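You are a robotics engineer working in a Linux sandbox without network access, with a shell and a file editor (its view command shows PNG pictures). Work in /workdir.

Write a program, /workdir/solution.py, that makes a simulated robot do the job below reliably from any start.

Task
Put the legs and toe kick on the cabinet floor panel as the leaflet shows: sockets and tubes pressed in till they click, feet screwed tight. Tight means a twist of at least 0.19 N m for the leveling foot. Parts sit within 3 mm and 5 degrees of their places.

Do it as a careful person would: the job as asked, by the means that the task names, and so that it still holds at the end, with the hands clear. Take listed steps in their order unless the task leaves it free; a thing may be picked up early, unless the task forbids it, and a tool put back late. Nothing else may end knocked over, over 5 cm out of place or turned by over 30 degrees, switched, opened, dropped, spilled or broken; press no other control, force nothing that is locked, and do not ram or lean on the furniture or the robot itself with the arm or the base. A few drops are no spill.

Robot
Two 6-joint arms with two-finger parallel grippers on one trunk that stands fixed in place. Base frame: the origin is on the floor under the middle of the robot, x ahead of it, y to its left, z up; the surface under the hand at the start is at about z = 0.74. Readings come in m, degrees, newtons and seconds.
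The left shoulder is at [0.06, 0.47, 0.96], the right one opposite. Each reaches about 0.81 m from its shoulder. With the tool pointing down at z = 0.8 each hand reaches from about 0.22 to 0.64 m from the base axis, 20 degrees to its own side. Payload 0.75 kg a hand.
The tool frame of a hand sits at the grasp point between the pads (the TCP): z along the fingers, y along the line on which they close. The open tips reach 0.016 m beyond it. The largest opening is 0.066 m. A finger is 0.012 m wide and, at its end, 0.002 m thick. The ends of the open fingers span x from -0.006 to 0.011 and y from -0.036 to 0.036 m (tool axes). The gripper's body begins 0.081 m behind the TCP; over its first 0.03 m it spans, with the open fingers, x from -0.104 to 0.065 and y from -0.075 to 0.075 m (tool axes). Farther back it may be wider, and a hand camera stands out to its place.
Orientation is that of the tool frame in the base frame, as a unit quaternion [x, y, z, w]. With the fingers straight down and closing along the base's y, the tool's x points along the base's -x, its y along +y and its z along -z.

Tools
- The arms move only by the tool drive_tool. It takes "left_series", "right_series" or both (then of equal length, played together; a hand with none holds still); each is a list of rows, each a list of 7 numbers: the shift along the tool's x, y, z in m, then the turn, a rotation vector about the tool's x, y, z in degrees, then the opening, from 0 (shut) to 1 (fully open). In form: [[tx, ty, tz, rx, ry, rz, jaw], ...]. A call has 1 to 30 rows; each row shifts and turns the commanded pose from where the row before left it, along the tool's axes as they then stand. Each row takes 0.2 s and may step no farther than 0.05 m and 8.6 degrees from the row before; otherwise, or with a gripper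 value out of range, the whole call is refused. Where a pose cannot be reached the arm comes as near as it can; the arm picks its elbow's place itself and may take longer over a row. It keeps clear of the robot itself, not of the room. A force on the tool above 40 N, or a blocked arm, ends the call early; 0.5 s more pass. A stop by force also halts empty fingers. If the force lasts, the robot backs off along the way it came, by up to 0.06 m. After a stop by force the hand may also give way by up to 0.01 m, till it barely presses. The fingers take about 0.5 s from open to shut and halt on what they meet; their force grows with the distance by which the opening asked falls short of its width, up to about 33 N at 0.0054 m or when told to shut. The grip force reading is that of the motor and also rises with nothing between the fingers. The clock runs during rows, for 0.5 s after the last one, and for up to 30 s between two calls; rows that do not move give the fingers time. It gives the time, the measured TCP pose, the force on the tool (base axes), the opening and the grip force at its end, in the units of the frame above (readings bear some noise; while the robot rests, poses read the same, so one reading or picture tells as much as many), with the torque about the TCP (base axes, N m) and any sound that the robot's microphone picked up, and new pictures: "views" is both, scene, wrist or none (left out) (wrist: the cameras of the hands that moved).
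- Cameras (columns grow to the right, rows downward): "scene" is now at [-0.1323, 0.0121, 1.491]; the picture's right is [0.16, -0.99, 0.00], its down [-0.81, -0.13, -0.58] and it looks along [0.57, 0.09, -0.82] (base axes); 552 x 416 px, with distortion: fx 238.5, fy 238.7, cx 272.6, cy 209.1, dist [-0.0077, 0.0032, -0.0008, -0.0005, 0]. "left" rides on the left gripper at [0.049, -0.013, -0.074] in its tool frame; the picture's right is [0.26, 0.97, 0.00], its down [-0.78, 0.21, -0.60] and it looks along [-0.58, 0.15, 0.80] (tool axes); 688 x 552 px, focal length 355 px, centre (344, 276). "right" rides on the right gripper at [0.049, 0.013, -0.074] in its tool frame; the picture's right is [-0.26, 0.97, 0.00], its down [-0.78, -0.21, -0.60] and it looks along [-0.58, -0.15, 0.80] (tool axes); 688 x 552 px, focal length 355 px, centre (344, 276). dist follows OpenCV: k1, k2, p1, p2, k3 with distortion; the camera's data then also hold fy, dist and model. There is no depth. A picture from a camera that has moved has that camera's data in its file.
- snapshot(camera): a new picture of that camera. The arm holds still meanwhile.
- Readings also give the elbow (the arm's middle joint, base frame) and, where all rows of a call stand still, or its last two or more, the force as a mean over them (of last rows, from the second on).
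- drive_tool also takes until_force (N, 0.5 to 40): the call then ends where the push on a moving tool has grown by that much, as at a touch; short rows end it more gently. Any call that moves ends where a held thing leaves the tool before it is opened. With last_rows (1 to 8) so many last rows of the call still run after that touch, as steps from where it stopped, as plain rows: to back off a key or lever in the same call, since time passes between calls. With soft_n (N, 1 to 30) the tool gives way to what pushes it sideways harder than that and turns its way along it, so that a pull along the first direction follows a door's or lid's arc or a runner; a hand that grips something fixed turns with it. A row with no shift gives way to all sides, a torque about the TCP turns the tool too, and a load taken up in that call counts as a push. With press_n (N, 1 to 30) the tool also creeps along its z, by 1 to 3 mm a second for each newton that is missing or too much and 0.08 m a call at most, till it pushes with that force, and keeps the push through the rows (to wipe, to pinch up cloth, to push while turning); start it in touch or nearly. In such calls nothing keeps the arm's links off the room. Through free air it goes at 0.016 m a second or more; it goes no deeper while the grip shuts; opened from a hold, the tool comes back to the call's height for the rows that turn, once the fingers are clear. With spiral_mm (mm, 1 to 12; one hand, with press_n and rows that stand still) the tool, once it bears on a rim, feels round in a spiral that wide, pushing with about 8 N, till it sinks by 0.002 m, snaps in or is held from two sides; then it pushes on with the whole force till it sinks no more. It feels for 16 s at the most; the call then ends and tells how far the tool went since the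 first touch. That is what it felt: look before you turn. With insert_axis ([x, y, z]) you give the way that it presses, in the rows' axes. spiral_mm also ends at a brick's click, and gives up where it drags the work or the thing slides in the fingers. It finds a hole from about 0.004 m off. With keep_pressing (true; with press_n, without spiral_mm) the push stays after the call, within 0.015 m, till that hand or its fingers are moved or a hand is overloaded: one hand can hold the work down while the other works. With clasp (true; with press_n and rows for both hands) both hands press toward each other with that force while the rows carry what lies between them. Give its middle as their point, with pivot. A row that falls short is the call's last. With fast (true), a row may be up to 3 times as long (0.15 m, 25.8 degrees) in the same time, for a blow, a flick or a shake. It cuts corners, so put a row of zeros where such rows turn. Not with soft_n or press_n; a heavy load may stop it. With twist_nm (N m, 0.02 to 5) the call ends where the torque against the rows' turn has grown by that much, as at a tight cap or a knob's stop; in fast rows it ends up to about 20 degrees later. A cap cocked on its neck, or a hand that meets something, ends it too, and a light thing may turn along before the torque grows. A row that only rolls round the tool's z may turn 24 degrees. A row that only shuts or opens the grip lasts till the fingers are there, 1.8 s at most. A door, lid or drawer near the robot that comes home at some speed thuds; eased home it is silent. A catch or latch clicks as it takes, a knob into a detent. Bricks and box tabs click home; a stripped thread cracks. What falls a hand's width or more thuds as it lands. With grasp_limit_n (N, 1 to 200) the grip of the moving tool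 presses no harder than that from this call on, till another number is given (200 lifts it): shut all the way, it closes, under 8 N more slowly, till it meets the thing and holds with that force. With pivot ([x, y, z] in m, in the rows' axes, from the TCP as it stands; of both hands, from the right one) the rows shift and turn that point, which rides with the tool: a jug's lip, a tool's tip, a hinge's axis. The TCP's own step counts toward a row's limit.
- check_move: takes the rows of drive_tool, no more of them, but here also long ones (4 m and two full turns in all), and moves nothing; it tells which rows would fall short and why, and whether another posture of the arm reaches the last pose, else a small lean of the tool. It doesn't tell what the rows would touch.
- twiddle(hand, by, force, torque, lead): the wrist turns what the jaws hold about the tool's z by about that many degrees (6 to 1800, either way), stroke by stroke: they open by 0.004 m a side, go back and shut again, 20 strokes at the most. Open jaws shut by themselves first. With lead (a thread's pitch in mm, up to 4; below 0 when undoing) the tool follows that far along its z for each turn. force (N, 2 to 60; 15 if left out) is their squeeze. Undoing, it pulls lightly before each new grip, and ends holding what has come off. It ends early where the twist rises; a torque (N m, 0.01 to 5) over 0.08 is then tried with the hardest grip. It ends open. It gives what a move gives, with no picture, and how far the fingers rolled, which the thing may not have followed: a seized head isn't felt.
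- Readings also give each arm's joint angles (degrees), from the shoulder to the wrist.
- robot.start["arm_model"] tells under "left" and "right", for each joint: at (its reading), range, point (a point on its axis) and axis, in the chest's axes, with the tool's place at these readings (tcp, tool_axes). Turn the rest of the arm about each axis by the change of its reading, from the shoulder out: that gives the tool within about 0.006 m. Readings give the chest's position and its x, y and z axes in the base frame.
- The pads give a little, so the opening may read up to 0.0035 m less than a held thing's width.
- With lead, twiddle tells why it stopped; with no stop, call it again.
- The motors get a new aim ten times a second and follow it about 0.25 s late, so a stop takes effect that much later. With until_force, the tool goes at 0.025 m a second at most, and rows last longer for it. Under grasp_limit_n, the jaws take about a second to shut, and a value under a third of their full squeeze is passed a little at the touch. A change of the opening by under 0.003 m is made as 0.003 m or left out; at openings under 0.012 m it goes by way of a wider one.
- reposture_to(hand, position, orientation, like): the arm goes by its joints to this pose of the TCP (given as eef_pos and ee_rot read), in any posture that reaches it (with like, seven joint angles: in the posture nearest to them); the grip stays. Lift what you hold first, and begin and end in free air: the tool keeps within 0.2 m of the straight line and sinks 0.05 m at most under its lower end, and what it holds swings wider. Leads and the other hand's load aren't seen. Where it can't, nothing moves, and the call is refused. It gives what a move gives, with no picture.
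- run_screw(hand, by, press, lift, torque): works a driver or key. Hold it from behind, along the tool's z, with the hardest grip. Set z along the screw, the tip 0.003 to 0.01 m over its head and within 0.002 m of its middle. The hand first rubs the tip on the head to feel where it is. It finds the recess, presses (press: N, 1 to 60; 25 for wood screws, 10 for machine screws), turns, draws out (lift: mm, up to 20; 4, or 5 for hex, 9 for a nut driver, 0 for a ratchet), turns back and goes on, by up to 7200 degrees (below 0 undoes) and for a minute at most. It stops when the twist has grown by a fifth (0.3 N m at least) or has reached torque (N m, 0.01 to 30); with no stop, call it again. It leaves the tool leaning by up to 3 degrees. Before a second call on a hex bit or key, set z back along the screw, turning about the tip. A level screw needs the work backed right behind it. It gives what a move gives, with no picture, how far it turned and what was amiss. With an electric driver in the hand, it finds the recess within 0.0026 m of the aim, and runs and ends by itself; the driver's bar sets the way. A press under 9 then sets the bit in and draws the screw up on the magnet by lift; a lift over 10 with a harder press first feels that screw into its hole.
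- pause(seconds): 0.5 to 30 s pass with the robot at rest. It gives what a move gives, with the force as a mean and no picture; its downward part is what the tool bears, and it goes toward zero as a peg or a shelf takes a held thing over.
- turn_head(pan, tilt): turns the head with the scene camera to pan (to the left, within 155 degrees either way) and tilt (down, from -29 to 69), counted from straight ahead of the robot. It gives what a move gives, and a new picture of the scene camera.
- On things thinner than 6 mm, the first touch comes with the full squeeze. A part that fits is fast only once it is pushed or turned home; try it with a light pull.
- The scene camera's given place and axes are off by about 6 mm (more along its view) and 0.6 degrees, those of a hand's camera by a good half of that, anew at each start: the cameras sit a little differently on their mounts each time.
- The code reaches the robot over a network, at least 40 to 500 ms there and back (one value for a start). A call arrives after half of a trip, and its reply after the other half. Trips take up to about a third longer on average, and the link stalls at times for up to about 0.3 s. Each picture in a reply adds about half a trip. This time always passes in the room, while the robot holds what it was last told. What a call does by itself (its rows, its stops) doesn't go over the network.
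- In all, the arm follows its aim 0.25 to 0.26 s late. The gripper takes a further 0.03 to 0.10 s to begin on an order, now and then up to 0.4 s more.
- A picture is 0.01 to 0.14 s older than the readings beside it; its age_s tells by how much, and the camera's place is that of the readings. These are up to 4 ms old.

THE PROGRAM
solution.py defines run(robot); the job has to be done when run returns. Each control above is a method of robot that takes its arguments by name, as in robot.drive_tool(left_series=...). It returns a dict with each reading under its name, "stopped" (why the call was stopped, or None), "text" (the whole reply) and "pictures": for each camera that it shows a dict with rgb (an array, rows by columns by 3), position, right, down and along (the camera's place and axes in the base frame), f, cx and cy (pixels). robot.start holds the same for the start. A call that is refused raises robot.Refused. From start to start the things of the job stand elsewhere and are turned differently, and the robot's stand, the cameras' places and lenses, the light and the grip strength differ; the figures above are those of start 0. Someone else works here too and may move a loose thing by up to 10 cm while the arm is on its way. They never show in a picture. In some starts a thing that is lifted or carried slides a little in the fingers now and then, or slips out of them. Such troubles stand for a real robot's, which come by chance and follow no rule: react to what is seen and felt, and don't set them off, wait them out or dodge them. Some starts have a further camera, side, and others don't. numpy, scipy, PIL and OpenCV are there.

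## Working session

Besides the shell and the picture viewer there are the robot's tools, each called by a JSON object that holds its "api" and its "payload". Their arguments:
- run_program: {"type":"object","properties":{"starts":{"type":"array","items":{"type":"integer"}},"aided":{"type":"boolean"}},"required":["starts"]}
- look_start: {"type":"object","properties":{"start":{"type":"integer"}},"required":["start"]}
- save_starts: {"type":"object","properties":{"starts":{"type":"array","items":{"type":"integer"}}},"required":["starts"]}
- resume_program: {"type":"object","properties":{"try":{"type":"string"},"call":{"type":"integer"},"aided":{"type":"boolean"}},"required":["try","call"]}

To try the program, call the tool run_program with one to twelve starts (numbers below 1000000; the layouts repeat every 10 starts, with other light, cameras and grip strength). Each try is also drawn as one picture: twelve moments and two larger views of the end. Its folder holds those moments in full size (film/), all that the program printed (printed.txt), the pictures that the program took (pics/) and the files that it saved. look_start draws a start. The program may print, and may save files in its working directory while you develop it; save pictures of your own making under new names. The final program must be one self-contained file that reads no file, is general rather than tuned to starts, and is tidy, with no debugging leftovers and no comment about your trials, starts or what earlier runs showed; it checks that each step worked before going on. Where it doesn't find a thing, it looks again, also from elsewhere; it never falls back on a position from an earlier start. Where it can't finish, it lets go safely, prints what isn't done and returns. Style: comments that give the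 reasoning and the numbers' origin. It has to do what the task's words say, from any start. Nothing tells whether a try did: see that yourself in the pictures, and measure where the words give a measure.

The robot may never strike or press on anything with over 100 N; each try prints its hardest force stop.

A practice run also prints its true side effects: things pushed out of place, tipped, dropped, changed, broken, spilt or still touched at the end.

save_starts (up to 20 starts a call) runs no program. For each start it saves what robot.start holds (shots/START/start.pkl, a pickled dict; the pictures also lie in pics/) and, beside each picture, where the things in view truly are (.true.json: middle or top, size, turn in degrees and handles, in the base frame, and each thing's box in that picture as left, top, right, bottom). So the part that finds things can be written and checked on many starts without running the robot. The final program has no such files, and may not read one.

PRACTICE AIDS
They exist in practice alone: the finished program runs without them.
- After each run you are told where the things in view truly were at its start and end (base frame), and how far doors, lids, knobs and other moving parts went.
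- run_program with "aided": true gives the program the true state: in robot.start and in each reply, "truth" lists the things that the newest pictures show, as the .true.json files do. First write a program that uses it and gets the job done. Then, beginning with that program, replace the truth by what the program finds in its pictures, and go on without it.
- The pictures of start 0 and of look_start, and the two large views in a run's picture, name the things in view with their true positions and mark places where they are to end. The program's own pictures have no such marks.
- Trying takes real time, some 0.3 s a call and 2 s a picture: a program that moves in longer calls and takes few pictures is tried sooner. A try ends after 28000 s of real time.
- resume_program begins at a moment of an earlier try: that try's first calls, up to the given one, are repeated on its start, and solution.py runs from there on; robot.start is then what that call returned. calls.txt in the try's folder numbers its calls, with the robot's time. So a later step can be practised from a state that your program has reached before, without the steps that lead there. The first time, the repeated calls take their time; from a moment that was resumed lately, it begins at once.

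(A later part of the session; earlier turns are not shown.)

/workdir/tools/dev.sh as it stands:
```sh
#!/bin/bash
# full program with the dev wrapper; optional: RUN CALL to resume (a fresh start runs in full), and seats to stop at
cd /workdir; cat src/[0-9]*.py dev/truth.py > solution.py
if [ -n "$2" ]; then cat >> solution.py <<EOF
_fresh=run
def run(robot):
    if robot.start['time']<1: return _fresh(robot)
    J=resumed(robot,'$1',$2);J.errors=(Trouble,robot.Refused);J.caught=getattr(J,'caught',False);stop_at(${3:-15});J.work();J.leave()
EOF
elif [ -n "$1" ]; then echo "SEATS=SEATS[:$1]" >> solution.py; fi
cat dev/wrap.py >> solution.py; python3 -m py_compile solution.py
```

```bash
cd /workdir; sed -n 1,250p src/85_job.py
```

```text
# ---------------------------------------------------------------------------
# The job
# ---------------------------------------------------------------------------

# Heights of a part's origin over the panel (m): where it meets its seat's rim, and where it is home.
ENTRY = {SOCKET: 0.0, TUBE: 0.028, CLIP: 0.091, FOOT: 0.091, BOARD: 0.024}
HOME = {SOCKET: -0.011, TUBE: 0.005, CLIP: 0.028, FOOT: 0.071, BOARD: 0.0}
# A part is looked at from this far over its seat; a tube from higher, lest its end vanish against the black socket.
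HOVER = {SOCKET: 0.025, TUBE: 0.045, CLIP: 0.025, FOOT: 0.025, BOARD: 0.09}
PITCH = 0.003
# The wrist's reading includes up to 0.15 N m of its own friction; this leaves half as much again as the 0.19 asked for.
TIGHT = 0.44
BOARD_X = -0.1125       # its slots then have the tongues in their middle

# The leaflet's order. The rear legs come first in each step, so that no arm has to reach over the front ones.
SEATS = [Thing(kind, shift(*np.multiply(leg, MM), HOME[kind])) for kind in (SOCKET, TUBE, CLIP, FOOT)
         for leg in (LEGS[:2] if kind is CLIP else LEGS[2:] + LEGS[:2])] + [Thing(BOARD, shift(x=BOARD_X))]


def describe(seat):
    x, y = seat.pose[:2, 3]
    return f"the {seat.kind.name}" + (f" at the {'front' if x < 0 else 'rear'} {'left' if y > 0 else 'right'}" if y else "")


class Job(Handler):
    def __init__(self, robot):
        super().__init__(robot)
        self.errors = (Trouble, robot.Refused)
        self.done = 0           # how many of SEATS are finished
        self.cleared = []       # things that have been moved out of the way once
        self.caught = False     # whether the part in work has clicked, or is on its thread

    # -- Seeing the seats

    def sight_assembly(self, view, near, but=None):
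        """The panel's pose as the view has it round the pose `near`. It lies loose and may have slid."""
        world = self.world
        things = [world.panel] + [part.moved(world.panel.pose) for part in world.fitted if part is not but]
        others = world.loose + [arm.held for arm in self.arms if arm.load] + ([but.moved(world.panel.pose)] if but else [])
        seen = fit([view], things, others, at(near), [0.003, 0.003, 0.001, 0.15, 0.15, 0.5], (6, 3, 2, 1.2))
        if seen.share < 0.7:
            wider = search([view], things, others, at(near), [0.02, 0.02, 0.001, 0.15, 0.15, 3],
                           steps(0.024, 0.002, span(4, 2)), blur=4)
            seen = max(seen, wider, key=lambda result: result.merit)
        trace("seat", "", view, things, seen, at(near))
        if seen.share < 0.45:
            raise Trouble("the panel is not where it was")
        pose = seen.move @ world.panel.pose
        world.panel.pose = level(pose, PANEL_Z)
        return pose

    def sight_part(self, view, part):
        """Where the view shows a part of the assembly, or None. Notes in `part` how it sits on the panel."""
        world, kind = self.world, part.kind
        panel = self.sight_assembly(view, world.panel.pose @ part.pose, but=part)
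        thing = part.moved(panel)
        others = [other.moved(panel @ inv(world.panel.pose)) for other in world.known() if other.kind is PANEL
                  or norm(other.middle - part.moved(world.panel.pose).middle) > 1e-6]
        frame = thing.pose @ shift(z=kind.middle[2])
        sigma = [0.001, 0.001, 0.004, 0.7, 0.7, 6 if kind is CLIP else 0.7]
        seen = fit([view], [thing], others, frame, sigma, (8, 4, 2, 1.2))
        if seen.share < 0.7:
            heights = np.arange(HOME[kind], ENTRY[kind] + 0.001, 0.001) - part.pose[2, 3]
            wider = search([view], [thing], others, frame, [0.002, 0.002, 0.01, 2, 2, 10],
                           grid(span(0.002, 0.001), span(0.002, 0.001), heights, [0], [0], span(12 * (kind is CLIP), 4)), blur=4)
            seen = max(seen, wider, key=lambda result: result.merit)
        trace("part", kind.name, view, thing, seen, frame)
        if seen.share < 0.4:
            return None
        part.pose = inv(panel) @ seen.move @ thing.pose
        return seen.move @ thing.pose

    def examine(self, seat, arm=None):
        """How far the part in work is off its seat, as a step. It is looked at from up to three sides."""
        world, part = self.world, self.world.fitted[-1]
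        for azimuth in ([None] if arm else []) + [0, 120, 240]:
            view = arm.look() if azimuth is None else self.look_at(part.moved(world.panel.pose).middle,
                                                                   azimuths=span(60, 20) + azimuth)
            if view and self.sight_part(view, part) is not None:
                off = to_step(inv(seat.pose) @ part.pose)
                off[3:] = angle(part.pose[:3, 2], UP), 0, wrap(heading(part.pose[:3, 0]), part.kind.symmetry or 1e-9)
                trace("off", (off * [1000, 1000, 1000, 1, 1, 1]).round(1))
                return off
        world.fitted.pop()
        raise Trouble(f"{describe(seat)} is not in its place")

    # -- Getting a part into its seat

    def lower(self, arm, rim):
        """Set the held part on the pose `rim`, correcting sideways while there is air under it."""
        T = rim @ inv(arm.load.pose)
        for height in (0.011, 0.006, 0.004, 0.003):
            check(arm.slide(shift(z=height) @ T, exact=True))
            miss = (arm.held.pose - rim)[:3, 3]
            if height < 0.01 and (norm(miss[:2]) < 0.0008 or miss[2] < 0.001):
                break
        trace("over", mm(inv(at(rim)) @ at(arm.held.pose)))
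        check(arm.slide(shift(z=-0.002) @ T, exact=True))

    def wiggle_in(self, arm, rim):
        """Press lightly and stir, so that the chamfers lead the part in. Tells whether it sank.

        The panel slides at about 6 N, so the stirring stays at half of that."""
        def depth():
            trace("wiggle", mm(inv(rim) @ arm.held.pose), arm.force)
            return rim[2, 3] - arm.held.pose[2, 3]

        circle = np.radians(np.arange(12) * 60)
        for sideways in (0, 1.8, 3):
            stir = sideways * np.stack([np.cos(circle), np.sin(circle), 0 * circle], 1)
            check(arm.push(np.vstack([0 * UP, *stir[:12 * bool(sideways)], 0 * UP]) - 5 * UP))
            if 0.0015 < depth() < 0.004:
                check(arm.push(-11 * UP))       # it has found the hole, but is a tight fit
            if depth() > 0.004:
                return True
        return False

    def enter(self, arm, place):
        """Get the held part started in its seat, posed at `place` on the panel. Returns the seat as seen."""
        rise = ENTRY[arm.load.kind] - HOME[arm.load.kind]
        for offset in [(0, 0), (0, 0), (2, 0), (-2, 0), (0, 2), (0, -2)]:
            goal = self.world.panel.pose @ place
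            goal = self.sight_assembly(self.bring(arm, goal, HOVER[arm.load.kind] + rise), goal) @ place
            rim = shift(*np.multiply(offset, MM), rise) @ goal
            self.lower(arm, rim)
            if self.wiggle_in(arm, rim):
                return goal
            arm.push(0 * UP, rest=0)
            check(arm.slide(shift(z=0.02) @ arm.here, 0.02, rest=0))
        raise Trouble(f"the {arm.load.kind.name} does not go in")

    def press(self, arm, most):
        """Push down harder and harder, till it clicks."""
        self.link.heard = ""
        for force in np.arange(12, most + 1, 6):
            stopped = arm.push(-force * UP)
            trace("push", force, arm.here[:3, 3], arm.force, self.link.heard.strip(), stopped and stopped[:60])
            if "snap" in self.link.heard or stopped:
                break
        arm.push(0 * UP)
        self.caught |= "snap" in self.link.heard

    def slide_on(self, arm, place):
        """Lower a clip along its tube, and aim its tongue just before it lands."""
        goal = self.world.panel.pose @ place
        for height in (0.008, -0.002):
            x, y = arm.held.pose[:2, 3]
            check(arm.slide(shift(x - goal[0, 3], y - goal[1, 3], height) @ goal @ inv(arm.load.pose), exact=True))
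            trace("slid", mm(inv(goal) @ arm.held.pose), arm.force)
            if height > 0:
                goal = self.sight_assembly(self.inspect(arm), goal) @ place
        arm.push(-4 * UP)
        arm.push(0 * UP)

    def install(self, carry, seat):
        world, arm, kind = self.world, carry.arm, seat.kind
        place = inv(world.panel.pose) @ carry.place
        if kind is BOARD:
            self.hang(arm, seat)
        else:
            goal = self.enter(arm, place)
        if kind is TUBE:
            # It has dropped in askew, as the arm gives unevenly; it would jam if pressed like that.
            arm.push(0 * UP, rest=0)
            check(arm.slide(shift(z=min(arm.held.pose[2, 3] - goal[2, 3], 0.007)) @ goal @ inv(arm.load.pose)))
            trace("straight", mm(inv(goal) @ arm.held.pose), arm.force)
        if kind in (SOCKET, TUBE):
            self.press(arm, 30)     # from about 33 N on it slides in the fingers
        elif kind is CLIP:
            self.slide_on(arm, place)
        else:
            arm.push(0 * UP)
        height = (inv(world.panel.pose) @ arm.held.pose)[2, 3]
        try:
            self.let_go(arm, kind.width)
        finally:
            world.fitted.append(seat.moved(shift(z=max(height - HOME[kind], 0) * (not self.caught))))

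    # -- Finishing a part that is in its seat

    def easiest(self, frame, holds, opening, things):
        """The arm that most easily takes one of these poses in the frame, coming along its fingers; and that pose."""
        way = frame @ holds @ shift(z=-np.linspace(0, BACK_OFF, 4))[:, None]
        room = hand_room(way, opening, things).min(0)
        costs = np.array([effort(arm, way[0]) + effort(arm, way[-1]) + np.nan_to_num(norm(arm.joints(way[0]) - arm.q)) / 200
                          for arm in self.arms]) + np.where(room > 0, np.maximum(0.005 - room, 0) / 0.002, np.inf)
        if np.isinf(costs).all():
            raise Trouble("no hand can get there")
        side, index = np.unravel_index(costs.argmin(), costs.shape)
        return self.arms[side], holds[index]

    def poke(self, part):
        """Press on a part's top, or into its mouth, with the shut fingers: there nothing can slide."""
        world, top = self.world, part.kind.corners[:, 2].max()
        frame = at(world.panel.pose @ part.pose)
        arm, hold = self.easiest(shift(z=0.012) @ frame, grasp(AZIMUTHS[:, None], span(35, 5), top, 0).reshape(-1, 4, 4),
                                 0.0, world.things())
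        self.travel(arm, arm.joints(shift(z=0.04) @ frame @ hold))
        pose = self.sight_part(arm.look(), part)
        if pose is None:
            raise Trouble(f"the {part.kind.name} can't be seen from above")
        T = at(pose @ shift(z=top)) @ shift(z=-top) @ hold
        arm.grip(0, grasp_limit_n=FULL_GRIP)
        check(arm.descend(shift(z=0.003) @ T, 0.0015)
              or arm.slide(shift(z=-0.002 if part.kind is FOOT else -0.026) @ T, 0.005, exact=True))
        self.press(arm, 24 if part.kind is FOOT else 36)        # the robot stops at 40 N
        check(arm.slide(shift(z=0.04) @ T))
        arm.grip(OPEN)
        return arm

    def straddle(self, foot):
        """Bring open fingers round a foot. Returns the arm, and the poses of a stroke about the leg's axis."""
        world = self.world
        strokes = {arm: screw_stroke(world, arm, world.panel.pose @ foot.pose) for arm in self.arms}
        arm = max(strokes, key=lambda arm: len(strokes[arm]))
        stroke = inv(at(world.panel.pose @ foot.pose)) @ strokes[arm]
        trace("screw", arm.side, len(stroke))
        if len(stroke) < 6:
            raise Trouble("no hand can turn the foot")
        arm.opening = OPEN
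        self.travel(arm, arm.joints(at(world.panel.pose @ foot.pose) @ stroke[0] @ shift(z=-0.045)))
        pose = self.sight_part(arm.look(), foot)
        if pose is None:
            raise Trouble("the foot can't be made out")
        stroke = at(pose @ shift(z=0.027)) @ shift(z=-0.027) @ stroke
        check(arm.slide(stroke[0] @ shift(z=-0.018), exact=True) or arm.descend(stroke[0]))
        return arm, stroke

    @staticmethod
    def twist(arm, poses):
        """Turn the hand through poses that begin where it is: by its last joint alone if it is upright."""
        if angle(poses[0, :3, 2], -UP) < 5:
            return arm.roll(arm.joints(poses)[-1, 5] - arm.joints(poses)[0, 5])
        return arm.follow(poses, 0.02, exact=True)

    def run_in(self, arm, stroke, foot):
        """Turn a foot till it sinks no more. Returns the stroke at its new height, or None if the leg begins to lean.

        Sockets are only a push fit, and a few newtons sideways on the foot rock them loose.
        So the squeeze is light, and the hand keeps its place from stroke to stroke."""
        squeeze, left = 4, foot.pose[2, 3] - HOME[FOOT]
        for _ in range(20):
            poses = stroke[:int(np.clip((left + 0.0004) / PITCH * 48, 9, len(stroke)))]
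            arm.grip(0, rest=1, grasp_limit_n=squeeze)
            stopped = arm.push(-3 * UP, rest=0) or self.twist(arm, poses)
            # So light a hold may count as lost when the pads slip; that only ends the stroke.
            check(stopped and "left the tool" not in stopped and stopped)
            reached = max(np.abs(arm.joints(poses) - arm.q).sum(1).argmin(), 1)
```

```bash
cd /workdir; sed -n 251,490p src/85_job.py; cat src/90_run.py dev/wrap.py dev/truth.py
```

```text
            trace("stroke", round(left * 1000, 1), squeeze, reached, len(poses), self.link.readings[arm.side + "_wrist_torque"][2], arm.force, mm(inv(at(stroke[0])) @ at(arm.here))[:3])
            arm.push(0 * UP, rest=0)
            arm.grip(OPEN, rest=1, grasp_limit_n=FULL_GRIP)
            check(self.twist(arm, poses[reached::-1]))
            if self.sight_part(arm.look(), foot) is None or angle(foot.pose[:3, 2], UP) > 2.5:
                break
            before, left = left, foot.pose[2, 3] - HOME[FOOT]
            stroke = shift(z=left - before) @ stroke
            miss = (arm.here - stroke[0])[:3, 3]
            if norm(miss[:2]) > 0.002 or abs(miss[2]) > 0.005:
                check(arm.descend(stroke[0]))
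            stuck = before - left < 0.4 * PITCH * reached / 48
            if (stuck and left < 0.0025) or left < -0.0003:
                return stroke
            squeeze += 2 * stuck
        return None

    def tighten(self, arm, stroke):
        """Turn a foot on till the wrist feels enough twist. Tells whether it did.

        The thread ends hard, and the wrist's twist then grows by 0.15 N m a degree; hence the small steps."""
        # The pads slip at about 0.034 N m for each newton of squeeze.
        arm.grip(0, rest=1, grasp_limit_n=18)
        check(arm.push(-6 * UP, rest=0))
        centre = at(stroke[0] @ shift(x=0.002))
        for count in range(min(40, len(stroke) * 3)):
            check(self.twist(arm, centre @ turn("z", -2.0 * np.array([count, count + 1])) @ inv(centre) @ stroke[0]))
            torque = self.link.readings[arm.side + "_wrist_torque"] @ -arm.here[:3, 2]
            trace("tighten", round(torque, 2), self.link.readings[arm.side + "_grasp_force"], arm.force, arm.q[5].round(1))
            if torque > TIGHT:
                break
        arm.grip(OPEN, rest=1, grasp_limit_n=FULL_GRIP)
        return torque > TIGHT

    def screw(self, foot):
        """One round of screwing. Tells whether the foot is tight."""
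        arm, stroke = self.straddle(foot)
        self.caught = True
        stroke = self.run_in(arm, stroke, foot)
        tight = stroke is not None and self.tighten(arm, stroke)
        check(arm.slide(arm.here @ shift(z=-0.045), 0.02))
        return tight

    def take_back(self):
        """Count the part in work as loose again, to be taken out and fitted anew."""
        self.world.loose.append(self.world.fitted.pop().moved(self.world.panel.pose))

    def finish(self, seat, arm):
        """Drive the part in work home, and see that it is. Tells whether it is done."""
        kind, part = seat.kind, self.world.fitted[-1]
        off = self.examine(seat, None if kind is BOARD else arm)
        if kind is BOARD:
            off[2] += np.abs(part.pose[2, 1]) * 0.135       # at the higher pocket
        astray = norm(off[:2]) > (0.0025 if kind is BOARD else 0.004) or off[3] > (3 if kind is BOARD else 6)
        if not self.caught and (astray or (kind in (CLIP, BOARD) and (abs(off[5]) > 2.5 or off[2] > 0.003))):
            self.take_back()
            return False
        if kind is FOOT:
            tight = not astray and self.screw(part)
            off = self.examine(seat, self.poke(part))
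            return tight and norm(off[:3]) < 0.003
        if kind in (SOCKET, TUBE) and (astray or off[2] > 0.003 or not self.caught):
            off = self.examine(seat, self.poke(part))
        return off[2] < 0.003 and (self.caught or kind not in (SOCKET, TUBE))

    # -- The toe kick

    def aim_clip(self, clip, seat):
        """Swing a clip's tongue to the front with the flat of one finger.

        The hand comes to rest only roughly where it is sent, but the fingers go just where they are told."""
        world, tongue = self.world, shift(x=-0.036)
        holds = tongue @ grasp(np.array([[0], [180]]), span(50, 5), 0.029, 0.007).reshape(-1, 4, 4)
        holds = holds[hand_room(holds, 0.014, [Thing(FOOT, shift(z=HOME[FOOT] - HOME[CLIP]))]) > 0.002]
        arm, hold = self.easiest(world.panel.pose @ seat.pose, holds, 0.04, world.things())
        arm.opening = 0.04
        self.travel(arm, arm.joints(world.panel.pose @ seat.pose @ hold @ shift(z=-BACK_OFF)))
        for count in range(5):
            pose = self.sight_part(arm.look(), clip)
            if pose is None:
                break
            miss = (inv(seat.pose) @ clip.pose @ tongue)[1, 3]
            trace("clip miss", round(miss * 1000, 1), heading(clip.pose[:3, 0]).round(1))
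            if abs(miss) < 0.0008 + 0.0002 * count:
                return
            goal = pose @ inv(clip.pose) @ seat.pose
            T = goal @ shift(y=-0.0015 * np.sign(miss)) @ hold
            check(arm.slide(T @ shift(z=-0.018), exact=True) or arm.settle(T, 0.002, 2))
            beyond = -np.sign(miss) * (inv(goal) @ arm.here)[1, 3]
            # So light a limit makes the fingers shut slowly; a knock would send the clip spinning.
            arm.grip(0.0135 + 2 * max(beyond, 0), rest=4, grasp_limit_n=2)
            trace("nudged", arm.gap, beyond, mm(inv(T) @ arm.here))
            arm.grip(0.04, grasp_limit_n=FULL_GRIP)
            check(arm.slide(T @ shift(z=-BACK_OFF), 0.02))
        raise Trouble(f"{describe(seat)} does not point to the front")

    def hang(self, arm, seat):
        """Lower the board in front of the legs, move its pockets over the tongues, and let it down onto them."""
        world, aside = self.world, shift(x=-0.006)
        self.bring(arm, world.panel.pose @ seat.pose @ aside, ENTRY[BOARD] + HOVER[BOARD])
        for offset in (0, 0, 0.002, -0.002):
            check(arm.slide(shift(z=0.042) @ world.panel.pose @ seat.pose @ aside @ inv(arm.load.pose), exact=True))
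            self.sight_assembly(arm.look(), world.panel.pose @ seat.pose)
            self.inspect(arm)
            goal = world.panel.pose @ seat.pose @ shift(y=offset)
            self.lower(arm, goal @ shift(0.0005, 0, ENTRY[BOARD]))
            for height in (0.016, 0.009, 0.003, -0.002):
                check(arm.slide(shift(z=height) @ goal @ inv(arm.load.pose), exact=True))
                trace("sunk", mm(inv(goal) @ arm.held.pose), arm.force)
                if arm.held.pose[2, 3] > goal[2, 3] + height + 0.007:
                    break
            else:
                arm.push(0 * UP)
                return
            arm.push(0 * UP, rest=0)
            check(arm.slide(shift(z=goal[2, 3] + 0.042 - arm.held.pose[2, 3]) @ arm.here, rest=0))
        raise Trouble("the board's pockets do not take the tongues")

    # -- Step by step

    def plan(self, parts, seat):
        world = self.world
        goal, rise = world.panel.pose @ seat.pose, ENTRY[seat.kind] - HOME[seat.kind] + HOVER[seat.kind]
        if not parts:
            raise Trouble(f"no {seat.kind.name} is to be found")
        if seat.kind is BOARD:
            carry = plan_board(world, parts[0], goal)
        else:
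            carry = plan_carry(world, parts, goal, rise)
        if carry is None:
            raise Trouble(f"no hand can bring {describe(seat)}")
        trace("==", describe(seat), carry.arm.side, round(carry.cost, 1), carry.final, carry.cant, "tilts",
              angle((carry.part.pose @ carry.hold)[:3, 2], -UP).round(), angle((carry.place @ carry.hold)[:3, 2], -UP).round())
        return carry

    def make_way(self, seat):
        """Move one thing that blocks a part, or fetch a part that the legs will block. Tells whether there was one.

        While the table is still full, only the way to the sockets is cleared."""
        world, order = self.world, [*KIT, BOARD]
        legs = [other.moved(world.panel.pose) for other in SEATS[self.done:] if other.kind in (TUBE, FOOT)]

        def cost(part, things):
            things = things + world.assembly + world.obstacles + [world.stand]
            return min(rate(arm, part.kind, part.pose, 0.02, things).min() for arm in self.arms)

        for part in world.lying(SOCKET) if seat.kind is SOCKET else [part for part in world.loose if part.kind in KIT]:
            # Parts of an earlier step will be gone by then.
            later = [other for other in world.loose if order.index(other.kind) > order.index(part.kind)]
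            bearable = cost(part, []) + STOPOVER
            if cost(part, later + legs * (part.kind is not SOCKET)) > bearable:
                costs = [cost(part, [other]) for other in later]
                thing = later[np.argmax(costs)] if max(costs, default=0) > bearable - STOPOVER / 2 else part
                if thing.kind is BOARD:
                    carry = plan_board(world, thing)
                else:
                    goal = next(other for other in SEATS[self.done:] if other.kind is thing.kind).moved(world.panel.pose)
                    carry = plan_carry(world, [thing], goal.pose, HOVER[thing.kind], legs)
                if carry and thing not in self.cleared:
                    trace("== make way", thing.kind.name, carry.arm.side, round(carry.cost, 1), carry.cant, mm(carry.place))
                    self.take(carry)
                    self.set_down(carry.arm, carry.place)
                    self.cleared.append(world.loose[-1])
                    return True
        return False

    def advance(self, seat):
        """One more move toward this seat's part being done. Tells whether it is."""
        world, arm = self.world, None
        if len(world.fitted) == self.done:
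            if self.make_way(seat):
                return False
            # The clips turn freely, and may have crept round while the feet went on.
            for part, its_seat in zip(world.fitted, SEATS):
                if seat.kind is BOARD and part.kind is CLIP:
                    self.aim_clip(part, its_seat)
            carry = self.plan(world.lying(seat.kind), seat)
            self.caught = False
            self.take(carry)
            if not carry.final:
                self.set_down(carry.arm, carry.place)
                return False
            self.install(carry, seat)
            arm = carry.arm
            checkpoint(self)
        return self.finish(seat, arm)

    def begin(self):
        world = self.world
        self.get_bearings()
        self.survey()
        # Parts are set down only among the places where things lay at first: that is table for sure.
        corners = np.concatenate([apply(thing.pose, thing.kind.corners) for thing in world.known()])
        seen = np.zeros(IN_REACH.shape, bool)
        seen[tuple(np.round((corners - MAP[0, 0])[:, :2] / CELL).astype(int).T)] = True
        world.table = MAP[::5, ::5][(grown(hull(seen), -0.02) & grown(world.top, -0.04))[::5, ::5]]

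    def work(self):
        """Seat by seat. After any trouble the hands are freed and everything is looked at anew."""
        moves, muddled = 0, False
        while self.done < len(SEATS) and moves < 20:
            seat, moves = SEATS[self.done], moves + 1
            try:
                if self.world.table is None:
                    self.begin()
                elif muddled:
                    for arm in self.arms:
                        self.clear_off(arm)
                    self.survey()
                muddled = False
                checkpoint(self)
                if self.advance(seat):
                    if seat.kind is not CLIP:
                        self.world.fitted[-1] = replace(seat)
                    self.done, moves = self.done + 1, 0
                    for arm in self.arms:
                        arm.shunned = []
                    trace("DONE", describe(seat))
            except self.errors as trouble:
                print(f"While fitting {describe(seat)}: {trouble}")
                trace("TROUBLE", trouble)
                for arm in self.arms:
                    arm.shunned.append(arm.q)
                muddled = True

    def leave(self):
        """Put down what is still held, and take the hands away."""
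        for arm in self.arms if self.world.table is not None else []:
            try:
                self.clear_off(arm)
                self.park(arm)
            except self.errors as trouble:
                print(f"While taking the {arm.side} hand away: {trouble}")
        left = [describe(seat) for seat in SEATS[self.done:]]
        print("Not done: " + ", ".join(left) if left else "The legs and the toe kick are on.")


def run(robot):
    job = Job(robot)
    job.work()
    job.leave()


# ---- dev wrapper: logs every call ----
import pickle as _pk, traceback as _tb, time as _time, glob as _glob, io as _io
np.set_printoptions(precision=4,suppress=True,linewidth=200)
_OUT=open('out.txt','w');_N=[0];_T=[0.]
def P(*a): print(f'[{_N[0]} {_T[0]:.0f}s]',*a,file=_OUT,flush=True)
def mm(T): return (to_step(T)*[1000,1000,1000,1,1,1]).round(1)
def save(v,things,others=(),tag=''):
    im=(255*(np.clip(v.rgb[...,::-1],0,255)/255.)**.7).astype(np.uint8).copy();im[v.hidden]=im[v.hidden]*.85+[25,0,0]
    if things:
        e=expected_edges(v,things,others,5);g=find_edges(v,e,1.2)
        for u,k in zip(v.project(e.points),g): cv2.circle(im,tuple((u*16).astype(int)),14,(0,255,0) if abs(k)<1.2 else (0,0,255),-1,cv2.LINE_AA,4)
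    cv2.putText(im,f'{_N[0]} {tag}',(5,20),0,.7,(0,255,255),2);cv2.imwrite(f'd{_N[0]:04d}{tag}.jpg',im)
_JOB=[None]
def trace(*w):
    if len(w)>4 and isinstance(w[2],View):
        tag,name,v,th,f=w[:5];th=th if isinstance(th,list) else [th];F=w[5] if len(w)>5 else shift(*th[0].middle);J=_JOB[0]
        others=[t for t in J.world.known() if not any(t is x or (t.kind is x.kind and norm(t.middle-x.middle)<.012) for x in th)]+[a.held for a in J.arms if a.load and tag!='held']
        save(v,[t.moved(f.move) for t in th],others,tag);P(tag,name,'share %.2f n %d'%(f.share,f.found),mm(inv(F)@f.move@F),*w[6:])
    else: P(*w)
    if w[0]=='TROUBLE':
        _TR[0]+=1
        if _TR[0]>=MAX_TROUBLE: raise RuntimeError('too many troubles')
_TR=[0];MAX_TROUBLE=6
def stop_at(n):
    global SEATS
    SEATS=SEATS[:n]
class _Pk(_pk.Pickler):
    def persistent_id(s,o):
        if isinstance(o,Kind) and globals().get(o.name.upper()) is o: return o.name.upper()
        if isinstance(o,Link): return 'link'
        if isinstance(o,(Job,World,Thing,Kind,Block,Ring,Arm)): return None
def _enc(o):
    if isinstance(o,Kind) and globals().get(o.name.upper()) is o: return ('@g',o.name.upper())
    if isinstance(o,Link): return ('@link',)
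    if type(o).__name__ in('Job','World','Thing','Kind','Block','Ring','Arm'): return ('@o',type(o).__name__,{k:_enc(v) for k,v in vars(o).items() if not(isinstance(o,World) and k=='arms') and not(isinstance(o,Job) and k=='errors')})
    if isinstance(o,list): return [_enc(x) for x in o]
    if isinstance(o,dict): return ('@d',[[_enc(k),_enc(v)] for k,v in o.items()])
    return o
def _dec(o,link):
    if isinstance(o,list): return [_dec(x,link) for x in o]
    if isinstance(o,tuple) and len(o) and isinstance(o[0],str):
        if o[0]=='@g': return globals()[o[1]]
        if o[0]=='@link': return link
        if o[0]=='@d': return {_dec(k,link):_dec(v,link) for k,v in o[1]}
        if o[0]=='@o': x=object.__new__(globals()[o[1]]);vars(x).update({k:_dec(v,link) for k,v in o[2].items()});o[1]=='Kind' and x.__post_init__();return x
    return o
def checkpoint(J): _pk.dump(_enc(J),open(f'state{_N[0]:04d}.pk','wb'));P('checkpoint')
def resumed(robot,run,call):
    d=sorted(_glob.glob(f'/workdir/runs/{run}*'))[0];link=Link(robot);J=_dec(_pk.load(open(f'{d}/state{call:04d}.pk','rb')),link);_JOB[0]=J;_N[0]=call;J.world.arms=J.arms
    link.readings.update(robot.start)
    for n,k,r in _calls(d,call): link.readings.update({a:b for a,b in r.items() if a!='pictures'})
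    return J
def _calls(d,call):
    f=open(d+'/log.pk','rb')
    while True:
        try: n,k,r=_pk.load(f)
        except EOFError: return
        if r.get('N',0)>call: return
        yield n,k,r
class _Logged:
    def __init__(s,robot):
        s._r=robot;s.start=robot.start;s.Refused=robot.Refused;s._f=open('log.pk','wb');s._put('start',{},robot.start)
    def _put(s,name,k,r):
        r=dict(r);r['N']=_N[0];_T[0]=r.get('time',_T[0]);r['pictures']={c:dict(p,rgb=cv2.imencode('.png',p['rgb'],[cv2.IMWRITE_PNG_COMPRESSION,1])[1]) for c,p in r.get('pictures',{}).items()}
        _pk.dump((name,k,r),s._f);s._f.flush()
    def __getattr__(s,name):
        def f(**k):
            _N[0]+=1
            try: r=getattr(s._r,name)(**k)
            except s.Refused as e:
                _N[0]-=1;P('REFUSED',name,e);raise
            s._put(name,k,r)
            if name=='snapshot' and _JOB[0] and _JOB[0].done<len(SEATS) and 'truth' in r:
                if SEATS[_JOB[0].done].kind is FOOT: _leg(r)
                if SEATS[_JOB[0].done].kind is BOARD: _brd(r)
            return r
        return f
def _brd(r):
    T=r['truth'];T=T['things'] if isinstance(T,dict) else T
    P('   true',*[(t['name'].split()[-1],t['centre'],int(t['yaw']),t['tilt']) for t in T if t['name'].split()[-1] in('board','clip','panel')])
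def _leg(r):
    J=_JOB[0];c=(J.world.panel.pose@SEATS[J.done].pose)[:2,3];T=r['truth'];T=T['things'] if isinstance(T,dict) else T
    T=sorted([t for t in T if norm(np.array(t['centre'][:2])-c)<.035 and ('socket' in t['name'] or 'foot' in t['name'])],key=lambda t:t['name'])
    C=[t['yaw'] for t in (r['truth']['things'] if isinstance(r['truth'],dict) else r['truth']) if 'clip' in t['name'] and norm(np.array(t['centre'][:2])-c)<.035]
    if len(T)==2: P('   true','sock t%d'%T[0]['tilt'],T[0]['foot_top_z'],'foot',T[1]['centre'],'y%d'%T[1]['yaw'],C or '')
_run=run;_init=Rig.__init__
def _new(s,robot): _init(s,robot);_JOB[0]=s
Rig.__init__=_new
def run(robot):
    t=_time.time()
    try: _run(_Logged(robot))
    except Exception: P(_tb.format_exc());print('CRASH',_tb.format_exc()[-600:])
    P('real %.0f cpu %.0f'%(_time.time()-t,_time.process_time()))
KINDS={'socket':SOCKET,'tube':TUBE,'clip':CLIP,'foot':FOOT,'board':BOARD,'panel':PANEL}
def true_thing(t):
    k=KINDS[t['name'].split()[-1]];c=t['centre'];y=t['yaw']
    if k is PANEL: return Thing(k,shift(c[0],c[1],PANEL_Z)@turn('z',y+90))
    if k is TUBE and t['tilt']>45: R=turn('z',y-90)@turn('y',90)
    elif k is CLIP: R=turn('z',y+90)
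    elif k is BOARD: R=turn('z',y+90)
    else: R=turn('z',y)
    return Thing(k,shift(c[0],c[1],t['foot_top_z'][0])@k.rest(R))
def true_world(layout,arms=()):
    import json,glob
    T={}
    for st in (layout,layout+10):
      for f in glob.glob(f'/workdir/shots/{st}/pics/*.true.json'):
        for t in json.load(open(f))['things']:
            if not any(k[0]==t['name'] and np.hypot(k[1]-t['centre'][0],k[2]-t['centre'][1])<.02 for k in T): T[(t['name'],*t['centre'][:2])]=t
    W=World(list(arms));A=[true_thing(t) for t in T.values()];W.panel=[a for a in A if a.kind is PANEL][0];W.loose=[a for a in A if a.kind is not PANEL]
    W.obstacles=[Thing(Kind('leaflet',[Block((340,450),(130,540),(-18,270),WHITE)]),W.panel.pose)]
    W.table=grid(np.arange(.26,.8,.02),np.arange(-.35,.8,.02),[TABLE_Z]);return W
```

```bash
cd /workdir; cat src/75_rig.py; cat tools/o.sh; cat tools/rp.py; nproc; free -g | head -2; df -h /workdir | tail -1
```

```text
# ---------------------------------------------------------------------------
# Getting about and looking round
# ---------------------------------------------------------------------------

KIT = {SOCKET: 4, TUBE: 4, CLIP: 2, FOOT: 4}


def viewpoints(world, arm, target, distances, azimuths=range(0, 360, 20), elevations=range(35, 90, 10)):
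    """Postures in which the hand's camera has the target just above the fingers, with the hand
    over the tallest part. Returns them with their cameras' distances and elevations."""
    azimuth, elevation, roll, distance = grid(azimuths, elevations, range(0, 360, 30), distances).T
    camera = (shift(*target) @ turn("z", azimuth) @ turn("y", 90 + elevation) @ shift(z=-distance)
              @ turn("z", roll) @ turn("x", -14))
    T = camera @ inv(arm.camera())
    q = arm.joints(T)
    good = (arm.slack(q) > 5) & (arm.qualms(q) < 1) & (table_room(T, OPEN) > 0.115) & (T[:, 2, 2] < -0.2)
    good[good] = world.room(arm, q[good]) > 0.015 if good.any() else False
    return q[good], distance[good], elevation[good]


def check(stopped):
    if stopped:
        raise Trouble(stopped)


class Rig:
    def __init__(self, robot):
        self.link = Link(robot)
        self.arms = [Arm(side, self.link) for side in ("left", "right")]
        self.world = World(self.arms)

    @staticmethod
    def parking(arm):
        """Folded, high, and swung outward so that the head sees the whole table."""
        return np.array([55 * np.sign(arm.shoulder[1]), -25, 105, 0, 90, 0])

    def park(self, arm):
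        if np.abs(arm.q - self.parking(arm)).max() > 5:
            self.travel(arm, self.parking(arm), alone=False)

    def travel(self, arm, q, alone=True):
        """Unless it holds something, the other arm gets out of the way first."""
        for other in self.arms:
            if alone and other is not arm and not other.load:
                self.park(other)
        way = self.world.path(arm, q) if arm.slack(q) > -3 else None
        if way is None:
            raise Trouble(f"the {arm.side} arm has no free way")
        check(arm.move(way))
        arm.confirm_aim()

    def get_bearings(self):
        """Find panel, table and board with the head, and then the arms' errors by the panel."""
        world = self.world
        for arm in self.arms:
            # Nothing is known yet, so each hand rises and draws back before it swings.
            q = self.parking(arm)
            check(arm.move([[arm.q[0], *q[1:]], q]))
        for pan, tilt in ((12, 50), (25, 55), (0, 45), (-20, 50)):
            picture = self.link.call("turn_head", pan=pan, tilt=tilt)["pictures"]["scene"]
            view = View(picture, camera_pose(picture))
            pose = find_panel(view, [])
            if pose is not None:
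                world.panel = Thing(PANEL, level(pose, PANEL_Z))
                world.head = view.pose = world.panel.pose @ inv(pose) @ view.pose
                find_room(view, world)
                board = find_board(view, world)
                if board:
                    world.loose = [board]
                    break
        else:
            raise Trouble("the panel and the board are not in sight")
        for arm in self.arms:
            self.calibrate(arm)

    def calibrate(self, arm):
        """Sight the panel in postures that differ as much as they can."""
        world, sightings = self.world, []
        postures, distances, _ = viewpoints(world, arm, world.panel.middle, (0.26, 0.32, 0.4, 0.48))
        merit = np.exp(-distances / 0.3 - (postures[:, 3] / 130) ** 2 - (postures[:, 5] / 300) ** 2)
        novelty = np.full(len(postures), 150.0)
        pans = grid([0], [0], [0], span(8, 1), span(8, 1), span(7.5, 2.5))
        for _ in range(14 if len(postures) else 0):
            q = postures[np.argmax(merit * novelty)]
            novelty = np.minimum(novelty, norm((postures - q) * [2, 1, 1, 1, 1, 0.6]))
            if world.path(arm, q) is None:
                continue
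            self.travel(arm, q)
            view = arm.look()
            seen = search([view], [world.panel], world.loose, view.pose, [0.015] * 3 + [5] * 3, pans, 4, 4)
            trace("calib", arm.side, view, world.panel, seen, view.pose, q.round())
            if seen.share > 0.6:
                sightings.append((dict(self.link.readings), inv(seen.move) @ view.pose))
                misses = arm.calibrate(sightings)
                trace("misses", misses.round(1), arm.errors[:6].round(1), arm.errors[15:18] * 1000)
                if len(sightings) == 6:
                    return
        if len(sightings) < 4:
            raise Trouble(f"the {arm.side} hand's camera does not see the panel well")

    def head_view(self):
        return View(self.link.call("snapshot", camera="scene")["pictures"]["scene"], self.world.head)

    def look_at(self, target, arm=None, **limits):
        """A near view of the target, or None: from this arm, or else the one that gets it most easily."""
        options = []
        for looker in [arm] if arm else self.arms:
            postures, distances, elevations = viewpoints(self.world, looker, target, (0.2, 0.26, 0.34), **limits)
            if len(postures):
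                eyes = (looker.tool(postures) @ looker.camera())[:, :3, 3]
                sight_lines = np.linspace(eyes, target + 0.06 * unit(eyes - target), 30, axis=1)
                free = clearance(sight_lines, 0.012, self.world.known()) > 0
                costs = distances / 0.03 + np.abs(elevations - 55) / 15 + np.abs(postures - looker.q).max(1) / 50
                options += [(cost, looker, q) for cost, q in zip(costs[free], postures[free])]
        for _, looker, q in sorted(options, key=lambda option: option[0])[:8]:
            if self.world.path(looker, q) is not None:
                self.travel(looker, q)
                return looker.look()
        return None

    def missing(self):
        """The kinds of which a part is neither fitted nor known to lie somewhere."""
        parts = self.world.fitted + self.world.loose + [arm.load for arm in self.arms if arm.load]
        return [kind for kind, count in KIT.items() if sum(part.kind is kind for part in parts) < count]

    def survey(self):
        """Bring the world up to date: the head shows where things are, a hand's camera what they are."""
        world = self.world
        for arm in self.arms:
            self.park(arm)
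        view = self.head_view()
        self.forget_moved(view)
        clues = spots(oddities(view, world, world.known()), 0.3)
        # What the head can't see lies behind the board; after that the whole table is swept.
        behind = [point for board in world.lying(BOARD) for point in
                  apply(board.pose, grid([0.08 * np.sign(board.pose[0, 0])], [0, -0.13, 0.13], [PART_HEIGHT]))]
        sweep = MAP[::40, ::40][(world.top & IN_REACH)[::40, ::40]] + PART_HEIGHT * UP
        for targets in (clues, behind, sweep):
            # One arm's side first, so that the arms take turns only once.
            for target in sorted(targets, key=lambda point: (point[1] < world.panel.middle[1], -world.inset(point))):
                if self.missing() and (targets is not clues or all(norm(target - part.middle) > 0.035 for part in world.loose)):
                    self.name_parts(self.look_at(target))

    def forget_moved(self, view):
        """Drop from the world what the head's view shows not to be there; find the panel and the board anew."""
        world = self.world
        pose = find_panel(view, world.fitted)
        if pose is not None and np.abs(to_step(inv(world.panel.pose) @ pose) * [1, 1, 0, 0, 0, 0.004]).max() > 0.005:
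            world.panel.pose = level(pose, PANEL_Z)
        board = find_board(view, world)
        if board:
            world.loose = [thing for thing in world.loose if thing.kind is not BOARD] + [board]
        big = world.assembly + world.lying(BOARD)
        odd = oddities(view, world, big)
        for part in list(world.loose):
            cells = np.nonzero(norm(MAP[..., :2] - part.middle[:2]) < 0.016)
            in_sight = clearance(np.linspace(MAP[cells] + 0.03 * UP, view.eye, 200).reshape(-1, 3), 0, big) > 0
            if part.kind is not BOARD and in_sight and odd[cells].mean() < 0.3:
                trace("forgotten", part.kind.name, part.middle)
                world.loose.remove(part)

    def name_parts(self, view):
        """Add the parts that this view shows near and whole."""
        world, tried = self.world, []
        while view and self.missing():
            near = [spot for spot in spots(oddities(view, world, world.known())) if norm(spot - view.eye) < 0.37
                    and all(norm(spot - other) > 0.03 for other in tried)
                    and view.shows(view.project(spot + grid([-0.035, 0.035], [-0.035, 0.035], [0]))).all()]
            if not near:
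                break
            tried.append(min(near, key=lambda spot: norm(spot - view.eye)))
            part = identify(view, world, tried[-1], KIT)
            if part and part.kind in self.missing():
                world.loose.append(part)
#!/bin/bash
# compact log of run $1 from call $2 to $3
f=$(ls -d /workdir/runs/$1* | head -1)/out.txt
grep -v -E "calib|misses|identify|ends|checkpoint" $f | awk -v a=${2:-0} -v b=${3:-99999} '{n=substr($1,2)+0; if ($1 !~ /^\[/ || (n>=a && n<=b)) print}' | sed -E 's/  +/ /g; s/\[ /[/g; s/ \]/]/g; s/ share / /; s/ None$//' | cut -c1-170 | uniq
# replay helpers: J=state(run,call); v=view(J,n)
exec(open('/workdir/tools/lib.py').read())
exec(open('/workdir/dev/truth.py').read())
_w=open('/workdir/dev/wrap.py').read();exec(_w[_w.index('def _enc'):_w.index('def checkpoint')])
def mm(T): return (to_step(T)*[1000,1000,1000,1,1,1]).round(1)
_L={}
def log(run):
    if run not in _L: _L[run]={r['N']:(n,k,r) for n,k,r in load(run)}
    return _L[run]
class Fake:
    Refused=KeyError
    def __init__(s,run): s.L=log(run);s.start=s.L[min(s.L)][2];s.n=0
    def snapshot(s,camera): r=s.L[s.n][2];return dict(r,pictures={camera:pic(r,camera)})
def goto(J,n):
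    R=J.link.robot;R.n=n
    for k in sorted(R.L):
        if k<=n: J.link.readings.update({a:b for a,b in R.L[k][2].items() if a!='pictures'})
def state(run,n):
    d=sorted(glob.glob(f'/workdir/runs/{run}*'))[0];f=[x for x in sorted(glob.glob(d+'/state*.pk')) if int(x[-7:-3])<=n][-1]
    J=_dec(pickle.load(open(f,'rb')),Link(Fake(run)));J.world.arms=J.arms;J.errors=(Trouble,KeyError);goto(J,n)
    if not hasattr(J.world,'stand'): J.world.stand=World(J.arms).stand;J.world.head=J.head
    for a in J.arms: a.shunned=getattr(a,'shunned',[])
    return J
def view(J,n):
    goto(J,n);c=J.link.robot.L[n][1]['camera'];return J.arms[c=='right'].look()
def truths(run,n):
    t=log(run)[n][2].get('truth',[]);return t['things'] if isinstance(t,dict) else t
2
               total        used        free      shared  buff/cache   available
Mem:               3           0           3           0           0           3
/dev/vda        252G  2.8G   79G   4% /
```

```bash
cd /workdir; tools/dev.sh; echo built
```

```text
built
```

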